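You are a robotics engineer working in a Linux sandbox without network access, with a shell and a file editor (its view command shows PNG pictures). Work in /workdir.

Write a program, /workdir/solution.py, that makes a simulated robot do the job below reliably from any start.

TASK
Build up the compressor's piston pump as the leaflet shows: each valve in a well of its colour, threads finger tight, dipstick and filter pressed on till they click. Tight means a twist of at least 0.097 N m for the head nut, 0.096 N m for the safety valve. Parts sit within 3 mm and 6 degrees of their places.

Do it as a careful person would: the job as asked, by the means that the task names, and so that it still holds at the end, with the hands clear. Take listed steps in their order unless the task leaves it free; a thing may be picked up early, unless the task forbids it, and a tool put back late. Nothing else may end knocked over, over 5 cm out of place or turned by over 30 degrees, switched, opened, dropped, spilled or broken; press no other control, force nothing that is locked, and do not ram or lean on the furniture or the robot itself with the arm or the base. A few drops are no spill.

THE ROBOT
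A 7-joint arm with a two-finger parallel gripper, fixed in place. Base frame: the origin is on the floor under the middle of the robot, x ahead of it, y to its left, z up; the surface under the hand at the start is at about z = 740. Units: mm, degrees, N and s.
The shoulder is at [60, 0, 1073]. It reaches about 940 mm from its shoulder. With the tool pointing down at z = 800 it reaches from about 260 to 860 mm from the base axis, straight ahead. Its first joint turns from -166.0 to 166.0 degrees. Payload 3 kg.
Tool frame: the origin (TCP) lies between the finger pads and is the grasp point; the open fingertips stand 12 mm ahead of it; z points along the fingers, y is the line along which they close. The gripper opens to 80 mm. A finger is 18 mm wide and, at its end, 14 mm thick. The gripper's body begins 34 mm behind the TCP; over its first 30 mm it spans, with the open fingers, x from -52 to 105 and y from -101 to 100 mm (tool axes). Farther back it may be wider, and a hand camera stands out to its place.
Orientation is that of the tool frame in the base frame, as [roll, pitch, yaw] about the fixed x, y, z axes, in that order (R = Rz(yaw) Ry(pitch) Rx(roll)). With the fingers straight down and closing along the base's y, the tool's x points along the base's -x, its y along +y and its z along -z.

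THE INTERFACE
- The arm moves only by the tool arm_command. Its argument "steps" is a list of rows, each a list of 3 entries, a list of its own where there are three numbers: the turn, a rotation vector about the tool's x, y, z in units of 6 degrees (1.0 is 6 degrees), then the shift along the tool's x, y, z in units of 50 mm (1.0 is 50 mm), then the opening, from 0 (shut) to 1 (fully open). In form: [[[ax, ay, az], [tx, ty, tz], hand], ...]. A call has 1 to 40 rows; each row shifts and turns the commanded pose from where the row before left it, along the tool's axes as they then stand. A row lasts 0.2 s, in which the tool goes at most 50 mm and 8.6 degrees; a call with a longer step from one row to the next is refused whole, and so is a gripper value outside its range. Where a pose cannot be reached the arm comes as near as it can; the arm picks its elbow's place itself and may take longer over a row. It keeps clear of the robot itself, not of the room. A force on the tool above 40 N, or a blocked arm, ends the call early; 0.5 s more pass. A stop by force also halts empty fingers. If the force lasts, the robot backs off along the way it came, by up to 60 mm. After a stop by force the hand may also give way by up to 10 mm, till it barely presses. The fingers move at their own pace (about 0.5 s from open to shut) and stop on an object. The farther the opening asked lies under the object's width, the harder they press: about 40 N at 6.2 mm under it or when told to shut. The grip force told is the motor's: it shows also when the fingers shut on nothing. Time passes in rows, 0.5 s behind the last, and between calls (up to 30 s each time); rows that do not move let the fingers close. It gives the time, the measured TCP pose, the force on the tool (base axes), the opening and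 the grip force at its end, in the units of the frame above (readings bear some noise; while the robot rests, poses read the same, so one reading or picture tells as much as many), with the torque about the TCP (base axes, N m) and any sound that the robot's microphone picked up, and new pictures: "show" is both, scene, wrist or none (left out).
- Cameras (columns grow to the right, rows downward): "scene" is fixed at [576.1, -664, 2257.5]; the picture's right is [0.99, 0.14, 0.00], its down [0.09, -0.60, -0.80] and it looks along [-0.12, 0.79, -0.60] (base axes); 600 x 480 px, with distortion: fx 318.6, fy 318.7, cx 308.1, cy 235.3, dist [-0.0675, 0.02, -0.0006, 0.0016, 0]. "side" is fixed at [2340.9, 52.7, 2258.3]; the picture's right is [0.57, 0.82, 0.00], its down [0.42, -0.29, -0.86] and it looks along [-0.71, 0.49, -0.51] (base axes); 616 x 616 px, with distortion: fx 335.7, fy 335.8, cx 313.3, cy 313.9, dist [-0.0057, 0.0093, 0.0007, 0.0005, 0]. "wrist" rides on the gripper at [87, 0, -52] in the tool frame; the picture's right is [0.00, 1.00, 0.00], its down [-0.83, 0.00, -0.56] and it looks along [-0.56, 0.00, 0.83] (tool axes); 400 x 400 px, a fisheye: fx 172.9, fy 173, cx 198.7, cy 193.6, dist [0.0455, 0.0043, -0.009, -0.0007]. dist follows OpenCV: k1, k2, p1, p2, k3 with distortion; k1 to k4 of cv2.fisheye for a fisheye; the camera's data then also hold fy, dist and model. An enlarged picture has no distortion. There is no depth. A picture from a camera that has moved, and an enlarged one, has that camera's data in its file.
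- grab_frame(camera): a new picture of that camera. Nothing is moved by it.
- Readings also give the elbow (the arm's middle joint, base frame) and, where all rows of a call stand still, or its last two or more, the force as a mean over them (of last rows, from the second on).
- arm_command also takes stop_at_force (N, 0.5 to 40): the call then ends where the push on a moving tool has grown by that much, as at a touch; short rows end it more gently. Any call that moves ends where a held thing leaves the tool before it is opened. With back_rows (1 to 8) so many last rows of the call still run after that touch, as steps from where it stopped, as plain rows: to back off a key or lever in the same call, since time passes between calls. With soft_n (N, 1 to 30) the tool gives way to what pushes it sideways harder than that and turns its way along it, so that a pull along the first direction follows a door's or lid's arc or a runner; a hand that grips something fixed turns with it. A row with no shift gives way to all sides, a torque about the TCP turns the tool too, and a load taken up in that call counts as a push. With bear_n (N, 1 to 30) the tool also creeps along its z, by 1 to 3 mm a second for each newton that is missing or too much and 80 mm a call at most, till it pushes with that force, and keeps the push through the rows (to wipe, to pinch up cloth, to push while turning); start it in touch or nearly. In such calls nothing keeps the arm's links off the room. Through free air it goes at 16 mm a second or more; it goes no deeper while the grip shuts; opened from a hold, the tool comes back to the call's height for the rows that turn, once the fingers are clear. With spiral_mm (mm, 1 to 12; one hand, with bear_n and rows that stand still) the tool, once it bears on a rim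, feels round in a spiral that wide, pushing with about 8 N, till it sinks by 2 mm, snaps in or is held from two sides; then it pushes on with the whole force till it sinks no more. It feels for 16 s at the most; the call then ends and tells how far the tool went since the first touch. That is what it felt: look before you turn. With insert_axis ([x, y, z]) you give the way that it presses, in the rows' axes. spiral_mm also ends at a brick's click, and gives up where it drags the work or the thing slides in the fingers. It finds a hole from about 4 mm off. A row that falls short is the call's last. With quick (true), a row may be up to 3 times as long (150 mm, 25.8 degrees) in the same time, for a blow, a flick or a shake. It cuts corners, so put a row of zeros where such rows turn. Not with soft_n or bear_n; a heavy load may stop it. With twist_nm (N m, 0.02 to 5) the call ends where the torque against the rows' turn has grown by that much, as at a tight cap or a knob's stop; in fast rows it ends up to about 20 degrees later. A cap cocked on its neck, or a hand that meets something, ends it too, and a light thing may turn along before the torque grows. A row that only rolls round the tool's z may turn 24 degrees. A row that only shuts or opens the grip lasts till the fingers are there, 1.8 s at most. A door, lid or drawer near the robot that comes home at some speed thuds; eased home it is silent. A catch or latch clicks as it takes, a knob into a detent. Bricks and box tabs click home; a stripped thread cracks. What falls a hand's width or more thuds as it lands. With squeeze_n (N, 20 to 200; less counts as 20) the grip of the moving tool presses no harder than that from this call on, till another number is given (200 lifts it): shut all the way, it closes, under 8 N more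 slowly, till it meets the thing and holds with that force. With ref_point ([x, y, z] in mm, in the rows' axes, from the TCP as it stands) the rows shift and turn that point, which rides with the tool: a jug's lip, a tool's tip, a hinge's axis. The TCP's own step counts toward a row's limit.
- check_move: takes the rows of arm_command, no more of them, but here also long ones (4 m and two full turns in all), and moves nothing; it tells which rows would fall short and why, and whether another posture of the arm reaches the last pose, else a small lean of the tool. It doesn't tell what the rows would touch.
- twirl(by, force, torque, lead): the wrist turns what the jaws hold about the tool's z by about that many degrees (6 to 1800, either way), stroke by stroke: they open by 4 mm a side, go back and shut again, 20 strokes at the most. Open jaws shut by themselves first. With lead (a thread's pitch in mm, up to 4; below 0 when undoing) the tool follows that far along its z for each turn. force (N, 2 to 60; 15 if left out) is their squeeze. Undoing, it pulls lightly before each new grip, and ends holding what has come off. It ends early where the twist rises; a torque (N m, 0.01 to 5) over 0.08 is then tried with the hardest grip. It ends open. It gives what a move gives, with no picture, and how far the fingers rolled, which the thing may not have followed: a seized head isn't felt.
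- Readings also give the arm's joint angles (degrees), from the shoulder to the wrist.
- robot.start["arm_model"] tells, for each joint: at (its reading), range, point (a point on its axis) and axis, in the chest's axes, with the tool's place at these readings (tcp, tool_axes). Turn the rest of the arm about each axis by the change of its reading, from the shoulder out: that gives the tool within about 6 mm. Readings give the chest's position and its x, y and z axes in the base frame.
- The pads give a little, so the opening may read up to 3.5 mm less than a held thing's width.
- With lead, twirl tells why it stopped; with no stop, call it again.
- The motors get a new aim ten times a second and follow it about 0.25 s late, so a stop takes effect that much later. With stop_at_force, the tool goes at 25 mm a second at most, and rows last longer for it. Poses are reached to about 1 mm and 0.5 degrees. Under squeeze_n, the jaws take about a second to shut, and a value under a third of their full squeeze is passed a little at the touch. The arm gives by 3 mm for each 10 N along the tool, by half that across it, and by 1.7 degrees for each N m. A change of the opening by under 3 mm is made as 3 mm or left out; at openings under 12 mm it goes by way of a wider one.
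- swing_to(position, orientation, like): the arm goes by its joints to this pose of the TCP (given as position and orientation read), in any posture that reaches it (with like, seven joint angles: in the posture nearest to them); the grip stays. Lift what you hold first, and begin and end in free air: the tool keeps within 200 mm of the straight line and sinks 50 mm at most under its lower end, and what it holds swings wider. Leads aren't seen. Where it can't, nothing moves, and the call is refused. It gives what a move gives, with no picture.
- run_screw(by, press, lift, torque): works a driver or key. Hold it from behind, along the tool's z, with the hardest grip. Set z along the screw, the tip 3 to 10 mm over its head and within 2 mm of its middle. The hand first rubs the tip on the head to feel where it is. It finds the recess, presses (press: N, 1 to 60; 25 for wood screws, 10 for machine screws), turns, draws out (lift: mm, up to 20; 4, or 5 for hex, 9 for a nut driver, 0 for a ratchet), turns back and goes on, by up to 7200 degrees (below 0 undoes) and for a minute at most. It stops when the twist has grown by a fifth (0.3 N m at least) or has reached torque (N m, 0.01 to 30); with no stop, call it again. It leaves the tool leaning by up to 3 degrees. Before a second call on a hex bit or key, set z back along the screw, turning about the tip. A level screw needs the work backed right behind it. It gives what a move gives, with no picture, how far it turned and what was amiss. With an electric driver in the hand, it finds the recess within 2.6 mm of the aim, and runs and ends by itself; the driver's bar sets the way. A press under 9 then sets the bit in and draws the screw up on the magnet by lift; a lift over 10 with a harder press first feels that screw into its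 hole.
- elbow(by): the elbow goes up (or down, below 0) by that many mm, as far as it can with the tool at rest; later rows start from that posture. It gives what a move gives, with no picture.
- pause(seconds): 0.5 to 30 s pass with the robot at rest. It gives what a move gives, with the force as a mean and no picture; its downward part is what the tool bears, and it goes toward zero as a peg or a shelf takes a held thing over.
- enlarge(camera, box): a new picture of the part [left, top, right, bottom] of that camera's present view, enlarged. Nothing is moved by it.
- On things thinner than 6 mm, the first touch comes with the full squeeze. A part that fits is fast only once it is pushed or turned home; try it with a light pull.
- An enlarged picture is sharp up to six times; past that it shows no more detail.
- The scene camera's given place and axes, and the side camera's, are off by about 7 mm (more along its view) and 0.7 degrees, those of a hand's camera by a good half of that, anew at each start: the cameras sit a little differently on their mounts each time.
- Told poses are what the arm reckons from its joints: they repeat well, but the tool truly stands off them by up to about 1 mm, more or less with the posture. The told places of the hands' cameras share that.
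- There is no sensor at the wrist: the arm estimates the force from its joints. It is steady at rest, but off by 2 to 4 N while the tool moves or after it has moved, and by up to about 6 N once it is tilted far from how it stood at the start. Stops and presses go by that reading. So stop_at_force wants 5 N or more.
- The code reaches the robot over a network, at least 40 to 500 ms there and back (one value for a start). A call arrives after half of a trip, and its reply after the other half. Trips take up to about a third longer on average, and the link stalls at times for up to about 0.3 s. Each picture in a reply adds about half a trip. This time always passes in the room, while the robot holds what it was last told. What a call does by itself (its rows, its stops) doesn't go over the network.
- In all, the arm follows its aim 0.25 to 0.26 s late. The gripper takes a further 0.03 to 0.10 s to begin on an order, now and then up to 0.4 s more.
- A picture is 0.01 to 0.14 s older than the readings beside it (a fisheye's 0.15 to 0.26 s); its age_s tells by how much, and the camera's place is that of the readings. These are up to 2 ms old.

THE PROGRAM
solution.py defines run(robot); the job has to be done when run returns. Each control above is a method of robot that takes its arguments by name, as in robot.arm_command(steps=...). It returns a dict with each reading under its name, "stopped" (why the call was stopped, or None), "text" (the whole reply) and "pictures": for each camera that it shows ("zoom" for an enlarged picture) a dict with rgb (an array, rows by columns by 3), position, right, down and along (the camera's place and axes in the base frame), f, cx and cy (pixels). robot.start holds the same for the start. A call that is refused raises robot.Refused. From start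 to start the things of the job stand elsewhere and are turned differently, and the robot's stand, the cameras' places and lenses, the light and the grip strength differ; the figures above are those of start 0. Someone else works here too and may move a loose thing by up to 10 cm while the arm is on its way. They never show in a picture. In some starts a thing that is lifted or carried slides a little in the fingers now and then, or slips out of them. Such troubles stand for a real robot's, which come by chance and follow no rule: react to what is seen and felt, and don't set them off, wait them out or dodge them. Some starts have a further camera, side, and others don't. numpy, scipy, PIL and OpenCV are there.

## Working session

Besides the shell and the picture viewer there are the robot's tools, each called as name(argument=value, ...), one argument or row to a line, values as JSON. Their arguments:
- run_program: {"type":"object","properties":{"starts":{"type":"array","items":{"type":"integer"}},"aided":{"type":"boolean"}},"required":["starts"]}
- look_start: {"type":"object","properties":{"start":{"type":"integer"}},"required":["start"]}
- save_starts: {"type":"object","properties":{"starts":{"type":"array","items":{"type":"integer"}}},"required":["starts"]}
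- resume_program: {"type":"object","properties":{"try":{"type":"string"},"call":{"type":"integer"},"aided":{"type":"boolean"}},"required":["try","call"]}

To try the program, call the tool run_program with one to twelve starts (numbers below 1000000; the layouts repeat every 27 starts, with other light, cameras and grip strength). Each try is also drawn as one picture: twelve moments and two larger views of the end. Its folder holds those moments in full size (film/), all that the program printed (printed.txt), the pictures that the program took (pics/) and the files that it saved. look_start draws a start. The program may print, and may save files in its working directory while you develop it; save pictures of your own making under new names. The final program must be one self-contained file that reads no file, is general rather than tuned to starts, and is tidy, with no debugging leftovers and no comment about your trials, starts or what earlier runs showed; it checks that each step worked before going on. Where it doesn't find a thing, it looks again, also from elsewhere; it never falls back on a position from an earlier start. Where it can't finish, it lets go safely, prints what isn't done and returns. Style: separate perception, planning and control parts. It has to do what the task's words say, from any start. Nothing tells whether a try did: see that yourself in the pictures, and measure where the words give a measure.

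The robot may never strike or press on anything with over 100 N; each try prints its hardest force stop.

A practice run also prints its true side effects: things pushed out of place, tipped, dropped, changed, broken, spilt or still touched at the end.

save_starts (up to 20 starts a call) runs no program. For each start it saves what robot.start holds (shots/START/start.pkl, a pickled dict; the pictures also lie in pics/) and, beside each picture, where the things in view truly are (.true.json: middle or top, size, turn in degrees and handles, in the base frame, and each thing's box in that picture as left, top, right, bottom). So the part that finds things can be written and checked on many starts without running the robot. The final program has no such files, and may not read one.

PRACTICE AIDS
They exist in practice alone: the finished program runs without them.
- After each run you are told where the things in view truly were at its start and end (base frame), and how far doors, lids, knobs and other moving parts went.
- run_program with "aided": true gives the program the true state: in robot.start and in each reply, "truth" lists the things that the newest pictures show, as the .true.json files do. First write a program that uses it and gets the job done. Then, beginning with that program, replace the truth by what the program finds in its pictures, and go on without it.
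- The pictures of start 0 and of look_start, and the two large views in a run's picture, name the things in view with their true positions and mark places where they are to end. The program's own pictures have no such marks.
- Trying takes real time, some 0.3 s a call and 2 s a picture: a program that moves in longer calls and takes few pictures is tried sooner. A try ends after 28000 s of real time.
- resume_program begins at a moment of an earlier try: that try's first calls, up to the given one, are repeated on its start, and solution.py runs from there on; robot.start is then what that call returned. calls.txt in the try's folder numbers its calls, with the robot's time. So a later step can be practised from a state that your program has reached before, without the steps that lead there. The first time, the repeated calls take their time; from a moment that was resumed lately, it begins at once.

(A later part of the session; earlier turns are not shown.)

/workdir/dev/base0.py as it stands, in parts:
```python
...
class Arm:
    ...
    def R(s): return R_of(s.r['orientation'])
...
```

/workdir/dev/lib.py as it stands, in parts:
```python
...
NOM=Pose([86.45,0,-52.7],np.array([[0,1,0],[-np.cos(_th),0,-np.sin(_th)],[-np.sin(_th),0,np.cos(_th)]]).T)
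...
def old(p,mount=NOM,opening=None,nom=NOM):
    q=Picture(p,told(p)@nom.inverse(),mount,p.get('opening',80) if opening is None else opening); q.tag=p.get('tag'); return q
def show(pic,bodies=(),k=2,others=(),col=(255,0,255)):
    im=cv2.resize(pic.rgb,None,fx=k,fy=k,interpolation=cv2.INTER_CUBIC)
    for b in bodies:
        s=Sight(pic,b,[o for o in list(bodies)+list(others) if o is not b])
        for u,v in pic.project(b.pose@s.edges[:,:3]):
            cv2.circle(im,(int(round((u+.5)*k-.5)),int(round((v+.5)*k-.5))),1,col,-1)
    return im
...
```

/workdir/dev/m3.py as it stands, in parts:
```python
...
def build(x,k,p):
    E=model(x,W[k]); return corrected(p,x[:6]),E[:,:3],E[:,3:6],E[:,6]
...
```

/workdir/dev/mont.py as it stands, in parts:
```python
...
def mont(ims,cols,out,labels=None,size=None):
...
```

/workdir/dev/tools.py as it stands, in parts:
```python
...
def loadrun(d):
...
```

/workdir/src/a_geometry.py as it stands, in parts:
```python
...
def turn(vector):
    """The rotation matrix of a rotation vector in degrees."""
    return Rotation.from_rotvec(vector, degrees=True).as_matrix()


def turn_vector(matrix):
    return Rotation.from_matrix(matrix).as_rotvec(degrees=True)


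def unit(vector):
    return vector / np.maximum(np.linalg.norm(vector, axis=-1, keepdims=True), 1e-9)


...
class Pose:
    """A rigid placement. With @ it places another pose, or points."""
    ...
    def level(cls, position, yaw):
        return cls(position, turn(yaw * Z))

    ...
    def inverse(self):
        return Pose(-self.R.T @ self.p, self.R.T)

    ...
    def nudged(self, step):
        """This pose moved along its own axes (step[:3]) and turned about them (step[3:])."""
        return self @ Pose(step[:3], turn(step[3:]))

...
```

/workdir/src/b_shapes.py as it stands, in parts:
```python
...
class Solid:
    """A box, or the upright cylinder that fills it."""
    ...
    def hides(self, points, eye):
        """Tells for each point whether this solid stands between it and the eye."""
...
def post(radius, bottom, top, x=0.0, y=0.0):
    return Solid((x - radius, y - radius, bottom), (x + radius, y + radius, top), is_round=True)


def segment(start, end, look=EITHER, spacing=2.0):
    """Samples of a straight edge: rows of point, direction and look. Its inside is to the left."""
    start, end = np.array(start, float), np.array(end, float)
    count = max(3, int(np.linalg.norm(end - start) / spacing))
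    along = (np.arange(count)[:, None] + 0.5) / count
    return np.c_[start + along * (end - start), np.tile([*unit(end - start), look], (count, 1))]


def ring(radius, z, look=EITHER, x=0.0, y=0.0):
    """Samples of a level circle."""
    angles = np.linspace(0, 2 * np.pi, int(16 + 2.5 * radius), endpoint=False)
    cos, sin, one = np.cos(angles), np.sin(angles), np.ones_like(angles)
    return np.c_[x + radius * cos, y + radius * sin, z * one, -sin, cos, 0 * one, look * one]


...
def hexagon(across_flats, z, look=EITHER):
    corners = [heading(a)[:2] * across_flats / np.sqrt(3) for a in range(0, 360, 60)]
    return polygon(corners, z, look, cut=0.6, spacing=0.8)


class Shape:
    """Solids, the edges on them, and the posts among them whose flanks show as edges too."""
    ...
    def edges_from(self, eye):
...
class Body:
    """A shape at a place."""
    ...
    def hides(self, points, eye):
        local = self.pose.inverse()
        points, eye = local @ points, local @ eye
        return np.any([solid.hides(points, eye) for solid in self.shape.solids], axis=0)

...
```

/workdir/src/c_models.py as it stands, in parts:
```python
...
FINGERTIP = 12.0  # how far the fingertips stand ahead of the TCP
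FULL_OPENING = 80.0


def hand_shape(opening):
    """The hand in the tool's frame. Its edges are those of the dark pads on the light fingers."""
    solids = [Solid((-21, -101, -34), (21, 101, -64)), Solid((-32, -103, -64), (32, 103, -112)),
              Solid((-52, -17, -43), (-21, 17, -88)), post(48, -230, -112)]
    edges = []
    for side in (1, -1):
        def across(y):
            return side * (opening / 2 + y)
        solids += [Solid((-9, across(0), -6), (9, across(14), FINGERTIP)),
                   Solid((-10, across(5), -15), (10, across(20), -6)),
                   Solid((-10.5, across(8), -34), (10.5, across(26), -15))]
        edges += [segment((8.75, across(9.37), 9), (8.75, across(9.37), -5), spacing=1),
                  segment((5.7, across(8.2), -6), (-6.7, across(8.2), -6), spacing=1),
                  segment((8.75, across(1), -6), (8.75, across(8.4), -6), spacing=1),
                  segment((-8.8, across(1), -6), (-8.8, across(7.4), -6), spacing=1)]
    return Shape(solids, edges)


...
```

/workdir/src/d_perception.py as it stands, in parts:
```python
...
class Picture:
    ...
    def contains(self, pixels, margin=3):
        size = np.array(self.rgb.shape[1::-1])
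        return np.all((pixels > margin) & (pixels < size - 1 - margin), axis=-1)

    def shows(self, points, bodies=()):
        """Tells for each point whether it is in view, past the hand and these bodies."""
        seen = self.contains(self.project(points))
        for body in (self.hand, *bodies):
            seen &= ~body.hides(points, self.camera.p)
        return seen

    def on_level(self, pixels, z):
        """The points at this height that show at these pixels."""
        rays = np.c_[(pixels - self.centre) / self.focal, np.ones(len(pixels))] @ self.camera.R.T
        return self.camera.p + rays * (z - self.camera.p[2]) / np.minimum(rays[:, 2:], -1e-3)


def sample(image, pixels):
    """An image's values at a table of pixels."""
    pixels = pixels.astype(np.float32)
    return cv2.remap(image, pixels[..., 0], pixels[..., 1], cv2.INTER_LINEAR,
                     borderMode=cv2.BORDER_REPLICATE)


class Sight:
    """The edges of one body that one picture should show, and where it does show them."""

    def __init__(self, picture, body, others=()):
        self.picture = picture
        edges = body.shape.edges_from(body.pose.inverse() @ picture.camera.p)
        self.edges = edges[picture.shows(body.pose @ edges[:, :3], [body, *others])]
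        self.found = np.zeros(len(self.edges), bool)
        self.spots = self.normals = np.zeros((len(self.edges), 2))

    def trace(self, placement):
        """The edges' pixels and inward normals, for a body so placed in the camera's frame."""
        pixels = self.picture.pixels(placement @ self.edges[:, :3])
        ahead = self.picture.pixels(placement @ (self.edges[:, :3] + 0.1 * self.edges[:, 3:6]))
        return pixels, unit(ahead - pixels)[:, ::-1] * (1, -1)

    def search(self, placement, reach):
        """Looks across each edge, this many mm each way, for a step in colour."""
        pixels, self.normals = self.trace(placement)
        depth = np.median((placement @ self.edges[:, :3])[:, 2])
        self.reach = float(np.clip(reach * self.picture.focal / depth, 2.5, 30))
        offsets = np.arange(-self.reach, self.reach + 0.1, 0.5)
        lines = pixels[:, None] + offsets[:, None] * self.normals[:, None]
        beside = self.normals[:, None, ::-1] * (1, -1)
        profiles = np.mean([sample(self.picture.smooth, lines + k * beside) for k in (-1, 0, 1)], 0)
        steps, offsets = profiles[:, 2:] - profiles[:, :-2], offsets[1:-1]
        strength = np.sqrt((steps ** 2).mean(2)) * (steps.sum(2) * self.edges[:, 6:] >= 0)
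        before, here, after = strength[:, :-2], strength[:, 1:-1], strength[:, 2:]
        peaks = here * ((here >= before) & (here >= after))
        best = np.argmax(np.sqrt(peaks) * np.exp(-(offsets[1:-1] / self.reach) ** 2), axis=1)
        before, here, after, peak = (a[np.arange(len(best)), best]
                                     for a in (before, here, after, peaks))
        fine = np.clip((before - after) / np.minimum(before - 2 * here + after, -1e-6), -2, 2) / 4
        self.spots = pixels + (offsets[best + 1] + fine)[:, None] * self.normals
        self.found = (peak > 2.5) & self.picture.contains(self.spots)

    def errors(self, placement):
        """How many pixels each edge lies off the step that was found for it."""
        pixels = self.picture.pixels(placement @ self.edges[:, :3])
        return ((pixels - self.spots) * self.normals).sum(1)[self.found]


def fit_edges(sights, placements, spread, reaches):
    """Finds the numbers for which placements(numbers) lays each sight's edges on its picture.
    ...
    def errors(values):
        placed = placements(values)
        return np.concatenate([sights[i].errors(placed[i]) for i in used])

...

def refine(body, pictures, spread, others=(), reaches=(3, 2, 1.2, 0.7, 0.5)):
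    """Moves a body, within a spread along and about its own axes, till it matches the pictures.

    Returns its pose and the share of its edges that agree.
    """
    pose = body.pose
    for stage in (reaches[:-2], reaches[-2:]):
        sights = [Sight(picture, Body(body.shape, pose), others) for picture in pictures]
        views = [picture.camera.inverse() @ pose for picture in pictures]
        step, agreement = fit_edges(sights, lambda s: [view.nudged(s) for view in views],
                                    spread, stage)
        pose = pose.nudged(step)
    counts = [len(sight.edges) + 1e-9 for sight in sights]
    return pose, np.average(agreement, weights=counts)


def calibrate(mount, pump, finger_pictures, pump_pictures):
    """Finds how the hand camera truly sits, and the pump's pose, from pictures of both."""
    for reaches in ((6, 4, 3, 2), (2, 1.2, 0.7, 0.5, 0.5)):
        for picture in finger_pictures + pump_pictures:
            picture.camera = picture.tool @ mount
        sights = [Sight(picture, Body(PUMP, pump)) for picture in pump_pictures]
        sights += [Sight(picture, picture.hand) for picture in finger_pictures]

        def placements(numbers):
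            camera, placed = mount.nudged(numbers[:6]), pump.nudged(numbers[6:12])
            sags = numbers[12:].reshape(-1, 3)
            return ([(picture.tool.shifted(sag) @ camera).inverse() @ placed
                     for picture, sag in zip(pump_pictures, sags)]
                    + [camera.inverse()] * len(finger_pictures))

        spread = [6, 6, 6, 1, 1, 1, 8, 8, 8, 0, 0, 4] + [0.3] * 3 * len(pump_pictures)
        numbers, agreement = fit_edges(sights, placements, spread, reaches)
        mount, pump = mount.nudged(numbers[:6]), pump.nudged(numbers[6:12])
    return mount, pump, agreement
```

View /workdir/view/a.png

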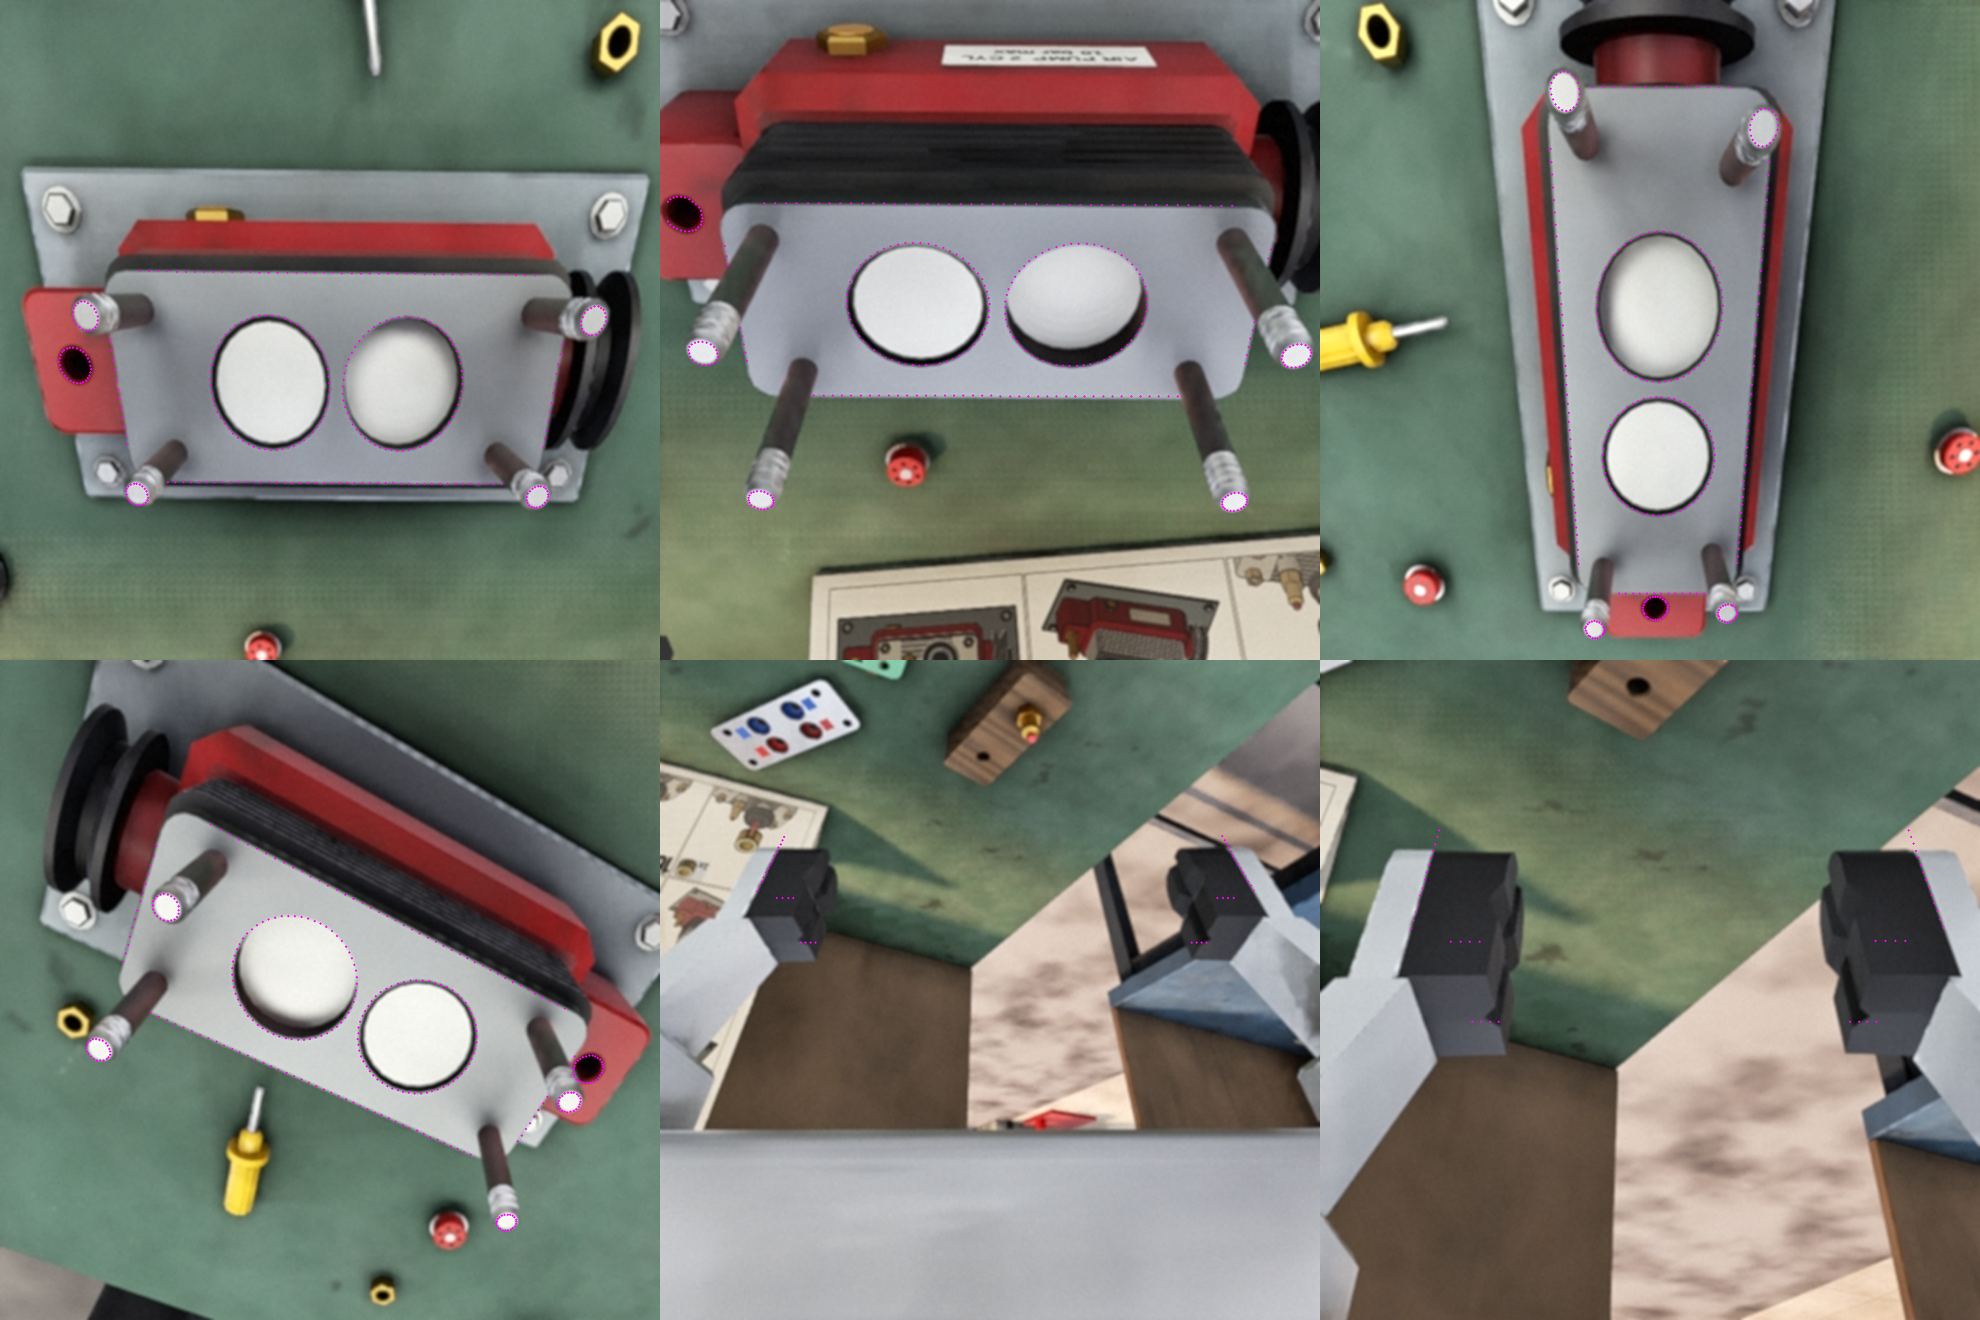

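```bash
cd /workdir; python - <<'E'
s=open('src/c_models.py').read()
s=s.replace("""Solid((-10, across(5), -15), (10, across(20), -6)),
                   Solid((-10.5, across(8), -34), (10.5, across(26), -15))]""","""Solid((-10, across(8.5), -15), (10, across(20), -6)),
                   Solid((-10.5, across(12), -34), (10.5, across(26), -15))]""")
open('src/c_models.py','w').write(s)
s=open('src/d_perception.py').read()
s=s.replace('''    def search(self, placement, reach):''','''    def scores(self, placement, steps, slack):
        """How well the edges match, to within a slack in mm, after each of these nudges."""
        turns = placement.R @ turn(steps[:, 3:])
        edges = self.edges[::1 + len(self.edges) // 150]
        points = np.einsum("hij,nj->hni", turns, edges[:, :3]) + (placement @ steps[:, None, :3])
        pixels = self.picture.pixels(points)
        ahead = self.picture.pixels(points + np.einsum("hij,nj->hni", turns, edges[:, 3:6]))
        width = max(1.5, slack * self.picture.focal / np.median(points[..., 2]))
        across = width * unit(ahead - pixels)[..., ::-1] * (1, -1)
        step = (sample(self.picture.smooth, pixels + across)
                - sample(self.picture.smooth, pixels - across))
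        strength = np.sqrt((step ** 2).mean(2)) * (step.sum(2) * edges[:, 6] >= 0)
        return (strength ** 2 / (strength ** 2 + 15 ** 2) * self.picture.contains(pixels)).mean(1)

    def search(self, placement, reach):''')
s=s.replace('''def calibrate(mount, pump, finger_pictures, pump_pictures):
    """Finds how the hand camera truly sits, and the pump's pose, from pictures of both."""
    for reaches in ((6, 4, 3, 2), (2, 1.2, 0.7, 0.5, 0.5)):''','''def locate(body, pictures, spread, others=(), slack=1.2):
    """Like refine, for a body that may be anywhere within the spread."""
    sights = [Sight(picture, body, others) for picture in pictures]
    sights = [sight for sight in sights if len(sight.edges) > 5]
    if not sights:
        return body.pose, 0.0
    steps = np.random.default_rng(0).uniform(-1, 1, (2500, 6)) * spread
    steps[0], steps[1:500] = 0, steps[1:500] / 3
    scores = sum(sight.scores(sight.picture.camera.inverse() @ body.pose, steps, slack)
                 for sight in sights)
    fits = []
    for _ in range(4):
        step = steps[np.argmax(scores)]
        scores[np.all(np.abs(steps - step) <= np.array(spread) / 4, axis=1)] = 0
        fits.append(refine(Body(body.shape, body.pose.nudged(step)), pictures, spread, others))
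    return max(fits, key=lambda fit: fit[1])


def calibrate(mount, pump, finger_pictures, pump_pictures):
    """Finds how the hand camera truly sits, and the pump's pose, from pictures of both."""
    for reaches in ((3, 2, 2), (2, 1.2, 0.7, 0.5, 0.5)):''')
s=s.replace('''def calibrate(mount, pump, finger''','''def rough_mount(mount, picture):
    """Where the hand camera sits, to about a millimetre, from a picture of the fingers."""
    hand, _ = locate(picture.hand, [picture], (11, 11, 11, 0, 0, 0))
    return hand.inverse() @ picture.tool @ mount


def calibrate(mount, pump, finger''')
s=s.replace("seen &= ~body.hides(points, self.camera.p)","seen &= ~body.hides(points, self.camera.p)")
s=s.replace('''        for body in (self.hand, *bodies):''','''        is_hand = any(body.shape is self.hand.shape for body in bodies)
        for body in bodies if is_hand else (self.hand, *bodies):''')
open('src/d_perception.py','w').write(s)
E
cd dev; cat > t1.py <<'E'
from lib import *
import time
A=pickle.load(open('../runs/008_start2/log.pkl','rb'))
B=pickle.load(open('../runs/006_start2/log.pkl','rb'))[:12]
F=[old(z) for z in A if z['tag']=='finger'][:3]
for f in F: print(rough_mount(NOM,f).p)
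m0=rough_mount(NOM,F[1])
for S in (B,[z for z in A if z['tag']=='pump'][:2],[z for z in A if z['tag']=='pump'][:5]):
    P=[old(z) for z in S]; t=time.time()
    m,p,ag=calibrate(m0,Pose.level([493,497,851],-44),F,P)
    print(m.p,turn_vector(NOM.R.T@m.R),p.p,p.yaw,ag,time.time()-t)
pickle.dump((m.p,m.R,p.p,p.R),open('cal2.pkl','wb'))
ims=[show(q,[q.hand]) for q in F[:3]]
for s in range(9):
    log=loadrun(f'../runs/009_start{s}'); z=[(e['reply']['pictures']['zoom'],e['reply']) for e in log if 'zoom' in e.get('reply',{}).get('pictures',{})]
    ops=[e['reply']['opening'] for e in log if 'opening' in e.get('reply',{})]
    out=[]
    for (p,r),op in zip(z[:2],(80,24)):
        q=old(p,opening=op-.2); m=rough_mount(NOM,q); out.append(m.p); q.camera=q.tool@m
    print(s,out, ops[3:6])
    if s<3: ims.append(show(q,[q.hand]))
mont(ims,3,'../view/a.png',size=660)
E
python t1.py
```

```text
[ 83.6   -2.85 -46.33]
[ 83.46  -2.93 -46.32]
[ 83.31  -2.99 -46.22]
[ 83.51  -3.35 -46.33] [-0.    0.22 -0.05] [494.23 495.69 851.26] -44.964862971615425 [0.97 0.86 0.95 0.83 0.92 0.96 0.9  0.94 0.89 0.94 0.83 0.62 0.99 1.   0.99] 0.32996368408203125
[ 83.36  -3.36 -46.45] [ 0.11  0.22 -0.09] [494.4  495.47 851.6 ] -44.98822580531784 [0.97 0.9  0.99 1.   0.99] 0.04785871505737305
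[ 83.55  -3.21 -46.16] [-0.1   0.15 -0.01] [494.81 495.75 851.47] -44.99750037636511 [0.97 0.8  0.99 0.9  0.92 0.99 0.99 0.99] 0.1056516170501709
0 [array([ 87.66,   0.57, -62.71]), array([ 87.8 ,   0.62, -62.92])] [80.0, 23.7, 80.0]
1 [array([ 82.12,   1.45, -42.66]), array([ 82.59,   1.39, -42.93])] [80.2, 23.6, 79.4]
2 [array([ 83.63,  -2.85, -46.32]), array([ 83.78,  -2.96, -46.48])] [80.0, 23.8, 79.8]
3 [array([ 83.65,  -4.06, -46.2 ]), array([ 82.69,  -4.02, -45.81])] [80.0, 24.4, 80.0]
4 [array([ 87.95,   0.3 , -53.11]), array([ 87.03,   0.23, -52.58])] [80.2, 24.3, 80.2]
5 [array([ 92.55,   0.48, -59.76]), array([ 91.5 ,   0.39, -59.27])] [80.0, 24.4, 79.6]
6 [array([ 83.09,  -1.24, -52.3 ]), array([ 82.61,  -1.35, -52.07])] [80.0, 24.0, 80.0]
7 [array([ 90.13,   9.49, -45.09]), array([ 78.76,   2.03, -39.79])] [80.0, 24.5, 79.7]
8 [array([ 86.84,  -0.6 , -53.27]), array([ 86.29,  -0.75, -52.98])] [80.0, 24.1, 80.0]
```

View /workdir/view/a.png

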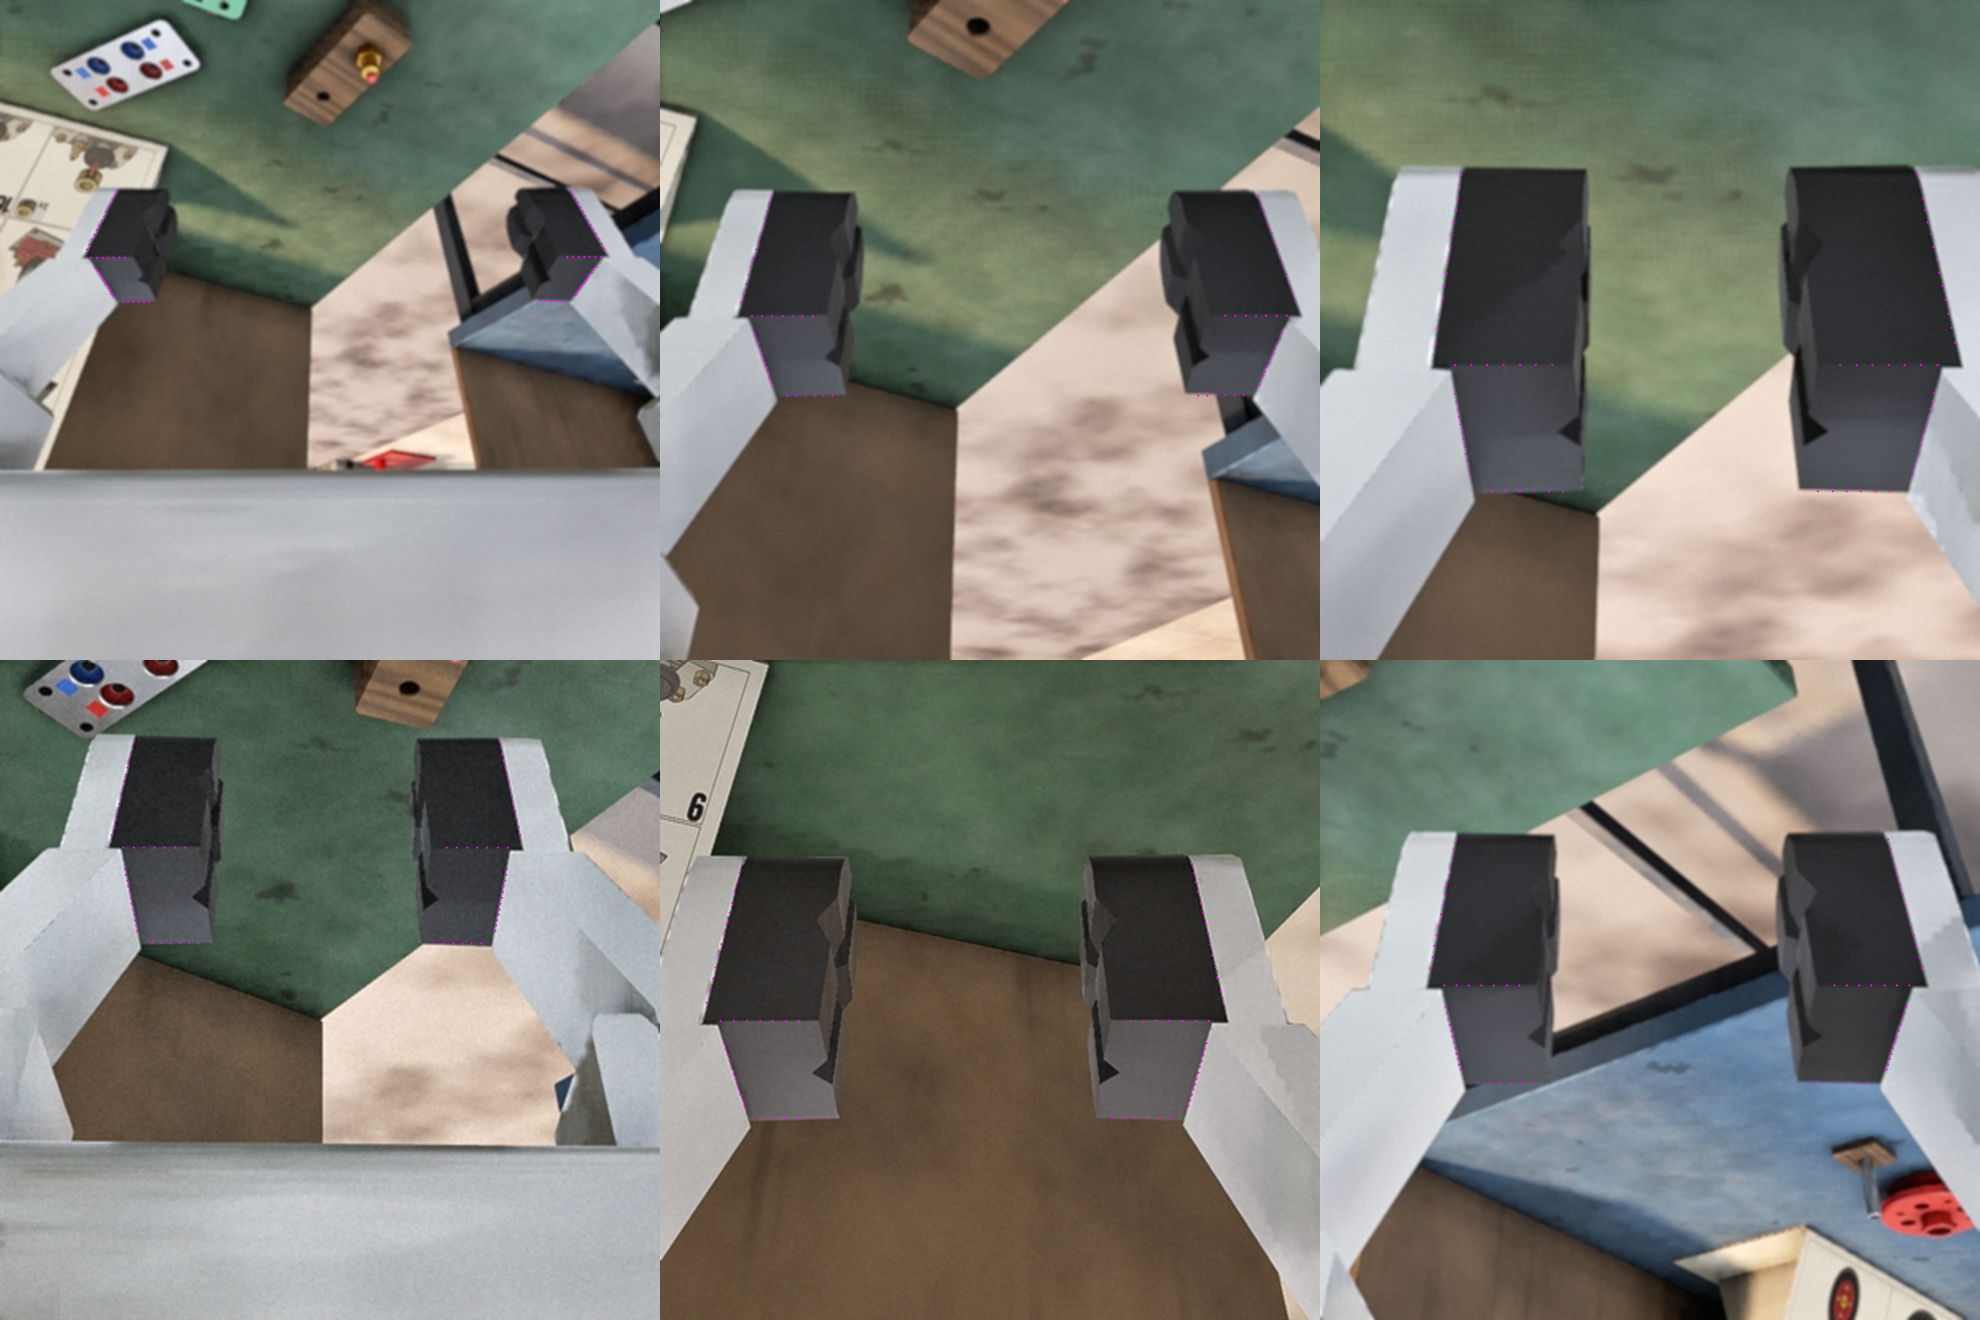

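```bash
cd /workdir; python - <<'E'
s=open('src/d_perception.py').read()
i=s.index('class Sight:'); j=s.index('    def trace(')
s=s[:i]+'''class Sight:
    """The edges of one body that one picture should show, and where it does show them.

    The edges are kept in a frame that moves with the body; placements are that frame's.
    """

    def __init__(self, picture, body, others=(), frame=None):
        self.picture = picture
        edges = body.shape.edges_from(body.pose.inverse() @ picture.camera.p)
        edges = edges[picture.shows(body.pose @ edges[:, :3], [body, *others])]
        inner = Pose() if frame is None else frame.inverse() @ body.pose
        self.edges = np.c_[inner @ edges[:, :3], edges[:, 3:6] @ inner.R.T, edges[:, 6]]
        self.found = np.zeros(len(edges), bool)
        self.spots = self.normals = np.zeros((len(edges), 2))
        self.reach = 0.0

'''+s[j:]
i=s.index('def refine('); j=s.index('def calibrate(')
s=s[:i]+'''def refine(body, pictures, spread, others=(), frame=None):
    """Moves a body a little, along and about a frame's axes or its own, to match the pictures.

    Returns its pose and the share of its edges that agree.
    """
    frame = frame or body.pose
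    inner = frame.inverse() @ body.pose
    for reaches in ((3, 2, 1.2), (0.8, 0.5)):
        sights = [Sight(picture, Body(body.shape, frame @ inner), others, frame)
                  for picture in pictures]
        views = [picture.camera.inverse() @ frame for picture in pictures]
        step, agreement = fit_edges(sights, lambda s: [view.nudged(s) for view in views],
                                    spread, reaches)
        frame = frame.nudged(step)
    return frame @ inner, np.average(agreement, weights=[len(s.edges) + 1e-9 for s in sights])


def locate(body, pictures, spread, others=(), frame=None, slack=1.2):
    """Like refine, for a body that may be anywhere within the spread."""
    frame = frame or body.pose
    sights = [Sight(picture, body, others, frame) for picture in pictures]
    sights = [sight for sight in sights if len(sight.edges) > 5]
    if not sights:
        return body.pose, 0.0
    steps = np.random.default_rng(0).uniform(-1, 1, (3000, 6)) * spread
    steps[0], steps[1:500] = 0, steps[1:500] / 3
    scores = sum(sight.scores(sight.picture.camera.inverse() @ frame, steps, slack)
                 for sight in sights)
    fits = []
    for _ in range(4):
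        step = steps[np.argmax(scores)]
        scores[np.all(np.abs(steps - step) <= np.array(spread) / 4, axis=1)] = 0
        moved = frame.nudged(step)
        guess = Body(body.shape, moved @ frame.inverse() @ body.pose)
        fits.append(refine(guess, pictures, spread, others, moved))
    return max(fits, key=lambda fit: fit[1])


def rough_mount(picture):
    """Where the hand camera sits, to about a millimetre, from a picture of the fingers."""
    hand, agreement = locate(picture.hand, [picture], (9, 9, 24, 0, 0, 0), frame=picture.camera)
    return hand.inverse() @ picture.camera, agreement


'''+s[j:]
open('src/d_perception.py','w').write(s)
s=open('src/c_models.py').read()
i=s.index("        edges += [segment((8.75"); j=s.index("    return Shape(solids, edges)")
s=s[:i]+'''        for start, end, look in (((8.75, across(9.37), -5), (8.75, across(9.37), 9), DARK),
                                 ((-6.7, across(8.2), -6), (5.7, across(8.2), -6), DARK),
                                 ((8.75, across(8.4), -6), (8.75, across(2), -6), EITHER),
                                 ((-8.8, across(1), -6), (-8.8, across(7.4), -6), EITHER),
                                 ((8.75, across(13), TIPZ), (8.75, across(1), TIPZ), EITHER)):
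            edges.append(segment(*(start, end)[::side], look, spacing=0.8))
'''+s[j:]
s=s.replace("FULL_OPENING = 80.0\n","FULL_OPENING = 80.0\nTIPZ = 10.5\n")
open('src/c_models.py','w').write(s)
E
cd dev; cat > t1.py <<'E'
from lib import *
import lib
ims=[]
for s in range(9):
    log=loadrun(f'../runs/009_start{s}'); z=[e['reply']['pictures']['zoom'] for e in log if 'zoom' in e.get('reply',{}).get('pictures',{})]
    out=[]
    for p,op in zip(z[:2],(79.9,24)):
        q=old(p,opening=op); m,a=rough_mount(q); q.camera=q.tool@m
        S=Sight(q,q.hand); pl=m.inverse(); S.search(pl,2); e=np.full(len(S.edges),np.nan); e[S.found]=S.errors(pl)
        tip=abs(S.edges[:,2]-TIPZ)<.01
        out+=[m.p,round(a,2),round(np.nanmedian(e[tip]*np.sign(S.normals[tip,1]))*100/q.focal,2)]
        if s in(0,4,7): ims.append(show(q,[q.hand]))
    print(s,*out)
mont(ims,3,'../view/a.png',size=600)
E
python t1.py
```

```text
0 [ 87.79   0.58 -62.72] 0.75 -0.86 [ 88.16   0.62 -63.18] 0.75 -1.14
1 [ 82.21   1.46 -42.68] 0.8 -1.13 [ 82.97   1.39 -43.1 ] 0.75 -1.12
2 [ 83.69  -2.85 -46.36] 0.69 -1.3 [ 84.16  -2.98 -46.67] 0.74 -1.07
3 [ 83.79  -4.06 -46.22] 0.75 -0.46 [ 83.01  -4.04 -46.03] 0.68 -1.3
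4 [ 88.02   0.3  -53.14] 0.8 -0.82 [ 87.4    0.23 -52.79] 0.75 -1.3
5 [ 92.69   0.47 -59.78] 0.7 -0.85 [ 91.91   0.39 -59.52] 0.74 -1.29
6 [ 83.18  -1.25 -52.32] 0.78 -1.04 [ 82.97  -1.35 -52.28] 0.75 -1.26
7 [ 79.76   2.   -40.19] 0.72 -1.11 [ 79.09   2.04 -39.94] 0.75 -1.43
8 [ 86.93  -0.6  -53.31] 0.75 -1.19 [ 86.67  -0.75 -53.19] 0.74 -1.24
```

View /workdir/view/a.png

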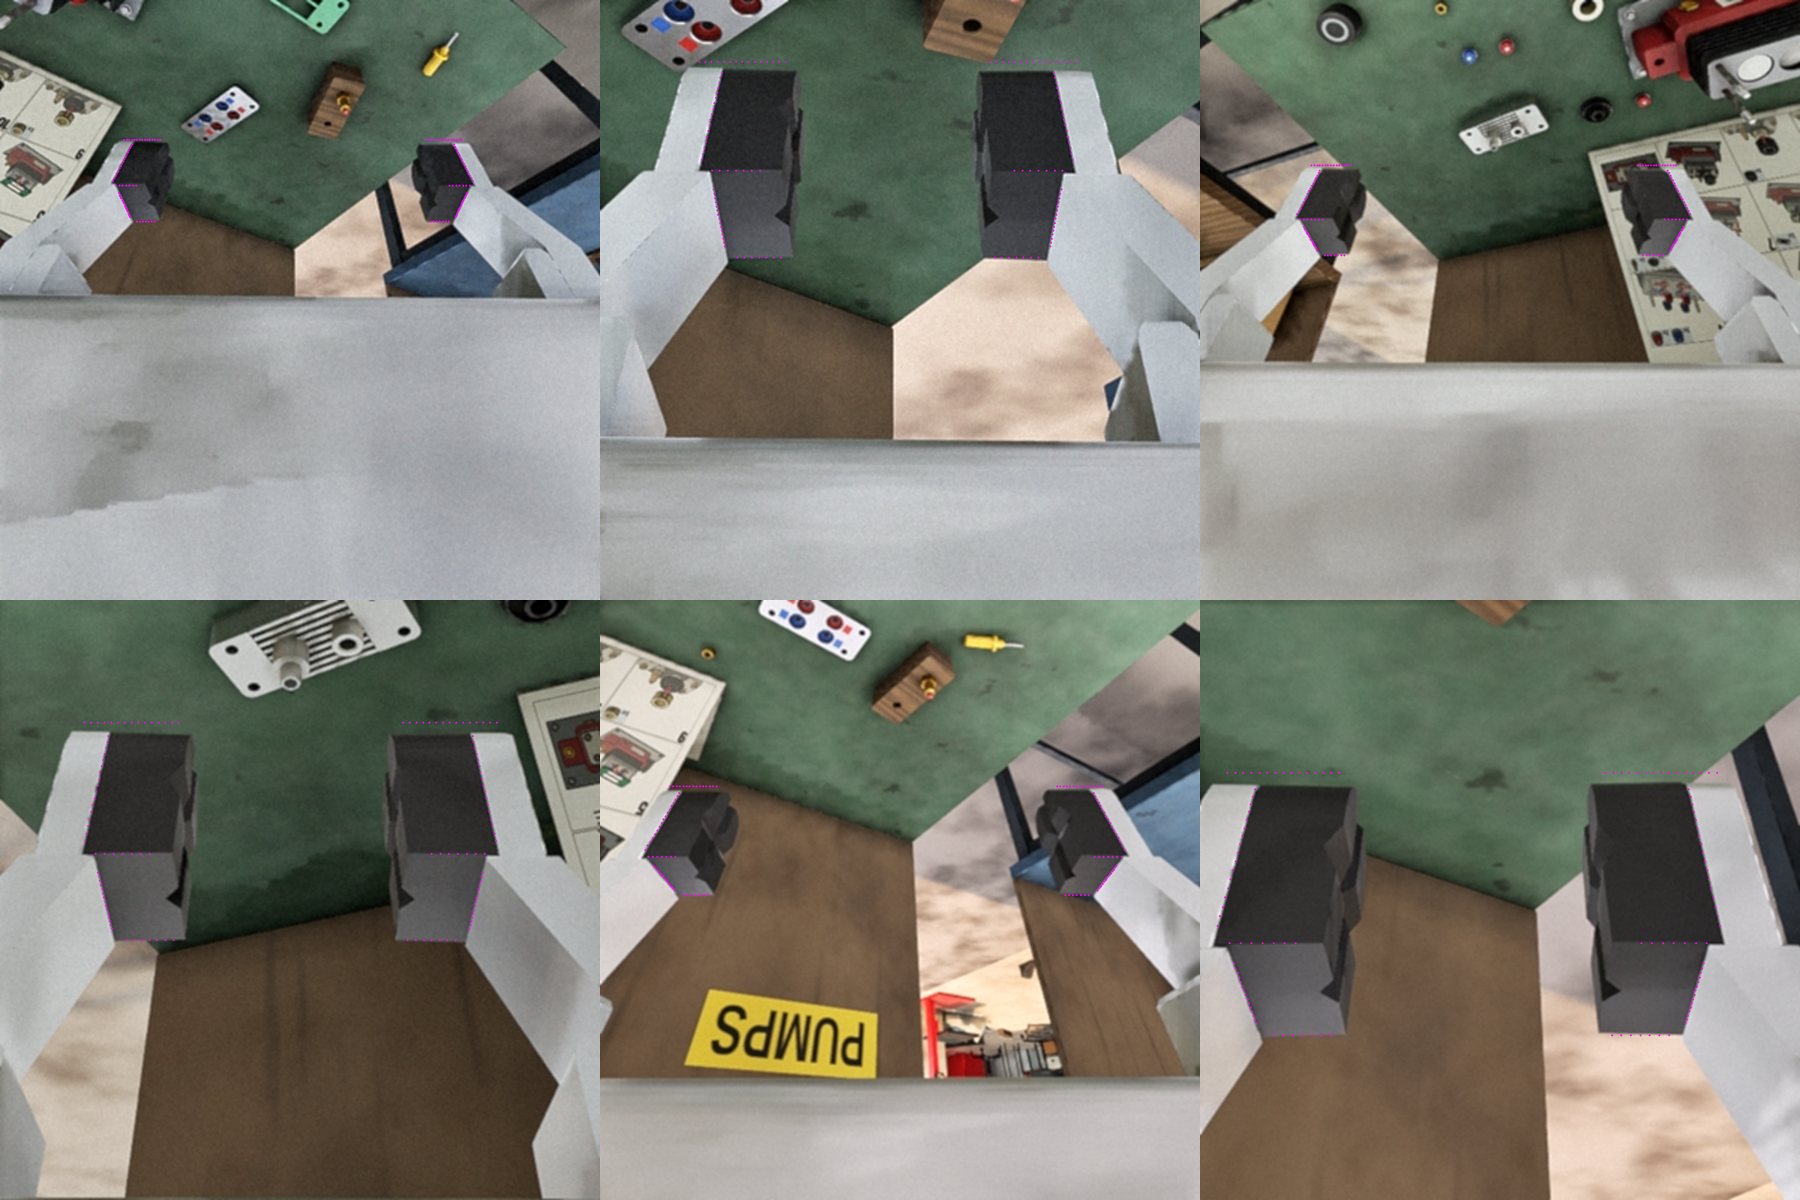

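```bash
cd /workdir; sed -i 's/TIPZ = 10.5//; s/TIPZ/9.05/g' src/c_models.py; cat >> dev/lib.py <<'E'
def fitshape(build,x0,pose,pics,spread=(9,9,0,0,0,0),others=(),fixed=(),reaches=(2,1.5,1,.7,.5,.5,.4)):
    "build(**params)->Shape; fits params and pose"
    names=[k for k in x0 if k not in fixed]; x=dict(x0); free=np.flatnonzero(spread)
    for reach in reaches:
        sh=build(**x); J=[];E=[]
        for p in pics:
            eye=pose.inverse()@p.camera.p; all_=sh.edges_from(eye); mask=p.shows(pose@all_[:,:3],[Body(sh,pose),*others])
            S=Sight(p,Body(sh,pose),others); pl=p.camera.inverse()@pose
            if len(S.edges)<5: continue
            S.search(pl,reach); e=S.errors(pl); cols=[]
            for i in free: cols.append((S.errors(pl.nudged(np.eye(6)[i]*1e-3))-e)/1e-3)
            for k in names:
                for h in(1e-4,-1e-4):
                    ed=build(**{**x,k:x[k]+h}).edges_from(eye)
                    if len(ed)==len(mask): break
                S.edges=ed[mask]; cols.append((S.errors(pl)-e)/h)
            J.append(np.array(cols).T); E.append(e)
        J=np.vstack(J);E=np.concatenate(E); d=np.zeros(J.shape[1])
        for _ in range(8):
            w=1/(1+((E+J@d)/max(.6,reach))**2); H=(J.T*w)@J+np.eye(len(d))*.5; d=-np.linalg.solve(H,(J.T*w)@E)
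        st=np.zeros(6); st[free]=d[:len(free)]; pose=pose.nudged(st)
        for k,v in zip(names,d[len(free):]): x[k]+=v
    sd=np.sqrt(np.diag(np.linalg.inv(H)))[len(free):]
    print('pose',pose.p,round(pose.yaw,2),'med',round(float(np.median(abs(E))),2),' '.join(f'{k}={x[k]:.2f}({s:.2f})' for k,s in zip(names,sd)))
    return build(**x),pose
E
cd dev; python t1.py | head -3; cat > t2.py <<'E'
from lib import *
import json
c=pickle.load(open('cal2.pkl','rb')); M=Pose([83.5,-3.33,-46.33],NOM.R@turn([0,.22,-.05]))
L=pickle.load(open('../runs/005_start2/log.pkl','rb')); T={p['tag']:old(p,M) for p in L}
tr={p['tag']:p['truth'] for p in L}
def where(tag,name):
    p=T[tag]; best=[o for o in tr[tag] if o['name']==name]
    mid=p.on_level(np.array([[200.,200]]),750)[0]
    o=min(best,key=lambda o:np.linalg.norm(np.array(o.get('middle',o.get('top')))-mid)); return o
print(tr['nut_top'][:2])
ims=[]
def go(tag,name,build,x0,spread=(9,9,0,0,0,0),yaw=None,z=740,**kw):
    o=where(tag+'_obl',name); print(tag,o); P=[T[tag+'_top'],T[tag+'_obl']]
    p=np.array(o['middle'],float); p[2]=z
    pose=Pose.level(p,o['turn'] if yaw is None else yaw) if not isinstance(o['turn'],(list,dict)) else None
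    pose,a=locate(Body(build(**x0),pose),P,np.array(spread)/3)
    sh,pose=fitshape(build,x0,pose,P,spread,**kw); ims.extend(show(q,[Body(sh,pose)]) for q in P)
def valve(r0,z0,r1,z1,r2,z2,r3,z3):
    return Shape([post(r0,0,z0),post(r1,z0,z1)],[ring(r0,z0),ring(r0,0),ring(r2,z2),ring(r3,z3),ring(r1,z0),ring(r1,z1)],[post(r0,0,z0),post(r1,z0,z1)])
go('blue','intake valve',valve,dict(r0=10,z0=6,r1=8.4,z1=13,r2=7.5,z2=14,r3=2.5,z3=15))
def nut(af,h,r,af2,h2):
    return Shape([post(6.5,0,10)],[hexagon(af,0),hexagon(af2,h),ring(r,h,DARK)])
go('nut','head nut',nut,dict(af=13,h=10,r=4.2,af2=12.2,h2=0),spread=(9,9,0,0,0,30))
def elem(r,h,ri,r0): return Shape([post(r,0,h)],[ring(r,h,BRIGHT),ring(ri,h,DARK),ring(r0,0)])
go('elem','pleated element',elem,dict(r=17.5,h=22,ri=10.5,r0=18))
def cover(r,h,a,b,hr): return Shape([post(r,0,h)],[ring(r,0),ring(a,hr,BRIGHT),ring(b,hr,DARK)],[post(r,0,h)])
go('cover','filter cover',cover,dict(r=25,h=27,a=16,b=12,hr=28))
def base(r,z0,r1,r1i,z1,r2,r2i,z2): return Shape([post(r,0,z0),post(r1,z0,z1),post(r2,z0,z2)],[ring(r,0),ring(r,z0),ring(r1,z1),ring(r1i,z1),ring(r2,z2),ring(r2i,z2)])
go('base','filter base',base,dict(r=25,z0=3,r1=22,r1i=20,z1=10,r2=9.5,r2i=7,z2=18))
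mont(ims,5,'../view/a.png',size=400)
E
python t2.py
```

```text
[{'name': 'copper gasket', 'centre': [223.0, 575.0, 755.0], 'size': [132.0, 56.0, 2.0], 'yaw': -38.0, 'tilt': 0, 'foot_top_z': [754.0, 755.0]}, {'name': 'valve plate', 'centre': [371.0, 737.0, 745.0], 'size': [132.0, 56.0, 10.0], 'yaw': -170.0, 'tilt': 0, 'foot_top_z': [740.0, 750.0]}]Traceback (most recent call last):
  File "/workdir/dev/t1.py", line 10, in <module>
    tip=abs(S.edges[:,2]-TIPZ)<.01
                         ^^^^
NameError: name 'TIPZ' is not defined
Traceback (most recent call last):
  File "/workdir/dev/t2.py", line 20, in <module>
    go('blue','intake valve',valve,dict(r0=10,z0=6,r1=8.4,z1=13,r2=7.5,z2=14,r3=2.5,z3=15))
    ~~^^^^^^^^^^^^^^^^^^^^^^^^^^^^^^^^^^^^^^^^^^^^^^^^^^^^^^^^^^^^^^^^^^^^^^^^^^^^^^^^^^^^^
  File "/workdir/dev/t2.py", line 13, in go
    o=where(tag+'_obl',name); print(tag,o); P=[T[tag+'_top'],T[tag+'_obl']]
  File "/workdir/dev/t2.py", line 9, in where
    o=min(best,key=lambda o:np.linalg.norm(np.array(o.get('middle',o.get('top')))-mid)); return o
  File "/workdir/dev/t2.py", line 9, in <lambda>
    o=min(best,key=lambda o:np.linalg.norm(np.array(o.get('middle',o.get('top')))-mid)); return o
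                                           ~~~~~~~~~~~~~~~~~~~~~~~~~~~~~~~~~~~~~~^~~~
TypeError: unsupported operand type(s) for -: 'NoneType' and 'float'
```

```bash
cd /workdir/dev; sed -i "s/o.get('middle',o.get('top'))/o['centre']/; s/o\['middle'\]/o['centre']/; s/o\['turn'\] if yaw is None else yaw) if .*/o.get('yaw',0) if yaw is None else yaw)/; /^print(tr/d" t2.py; python t2.py
```

```text
blue {'name': 'intake valve', 'centre': [664.0, 322.0, 747.0], 'size': [20.0, 20.0, 15.0], 'yaw': -16.0, 'tilt': 0, 'foot_top_z': [740.0, 755.0]}Traceback (most recent call last):
  File "/workdir/dev/t2.py", line 19, in <module>
    go('blue','intake valve',valve,dict(r0=10,z0=6,r1=8.4,z1=13,r2=7.5,z2=14,r3=2.5,z3=15))
    ~~^^^^^^^^^^^^^^^^^^^^^^^^^^^^^^^^^^^^^^^^^^^^^^^^^^^^^^^^^^^^^^^^^^^^^^^^^^^^^^^^^^^^^
  File "/workdir/dev/t2.py", line 16, in go
    sh,pose=fitshape(build,x0,pose,P,spread,**kw); ims.extend(show(q,[Body(sh,pose)]) for q in P)
            ~~~~~~~~^^^^^^^^^^^^^^^^^^^^^^^^^^^^^
  File "/workdir/dev/lib.py", line 41, in fitshape
    S.edges=ed[mask]; cols.append((S.errors(pl)-e)/h)
            ~~^^^^^^
IndexError: boolean index did not match indexed array along axis 0; size of axis is 232 but size of corresponding boolean axis is 234
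```

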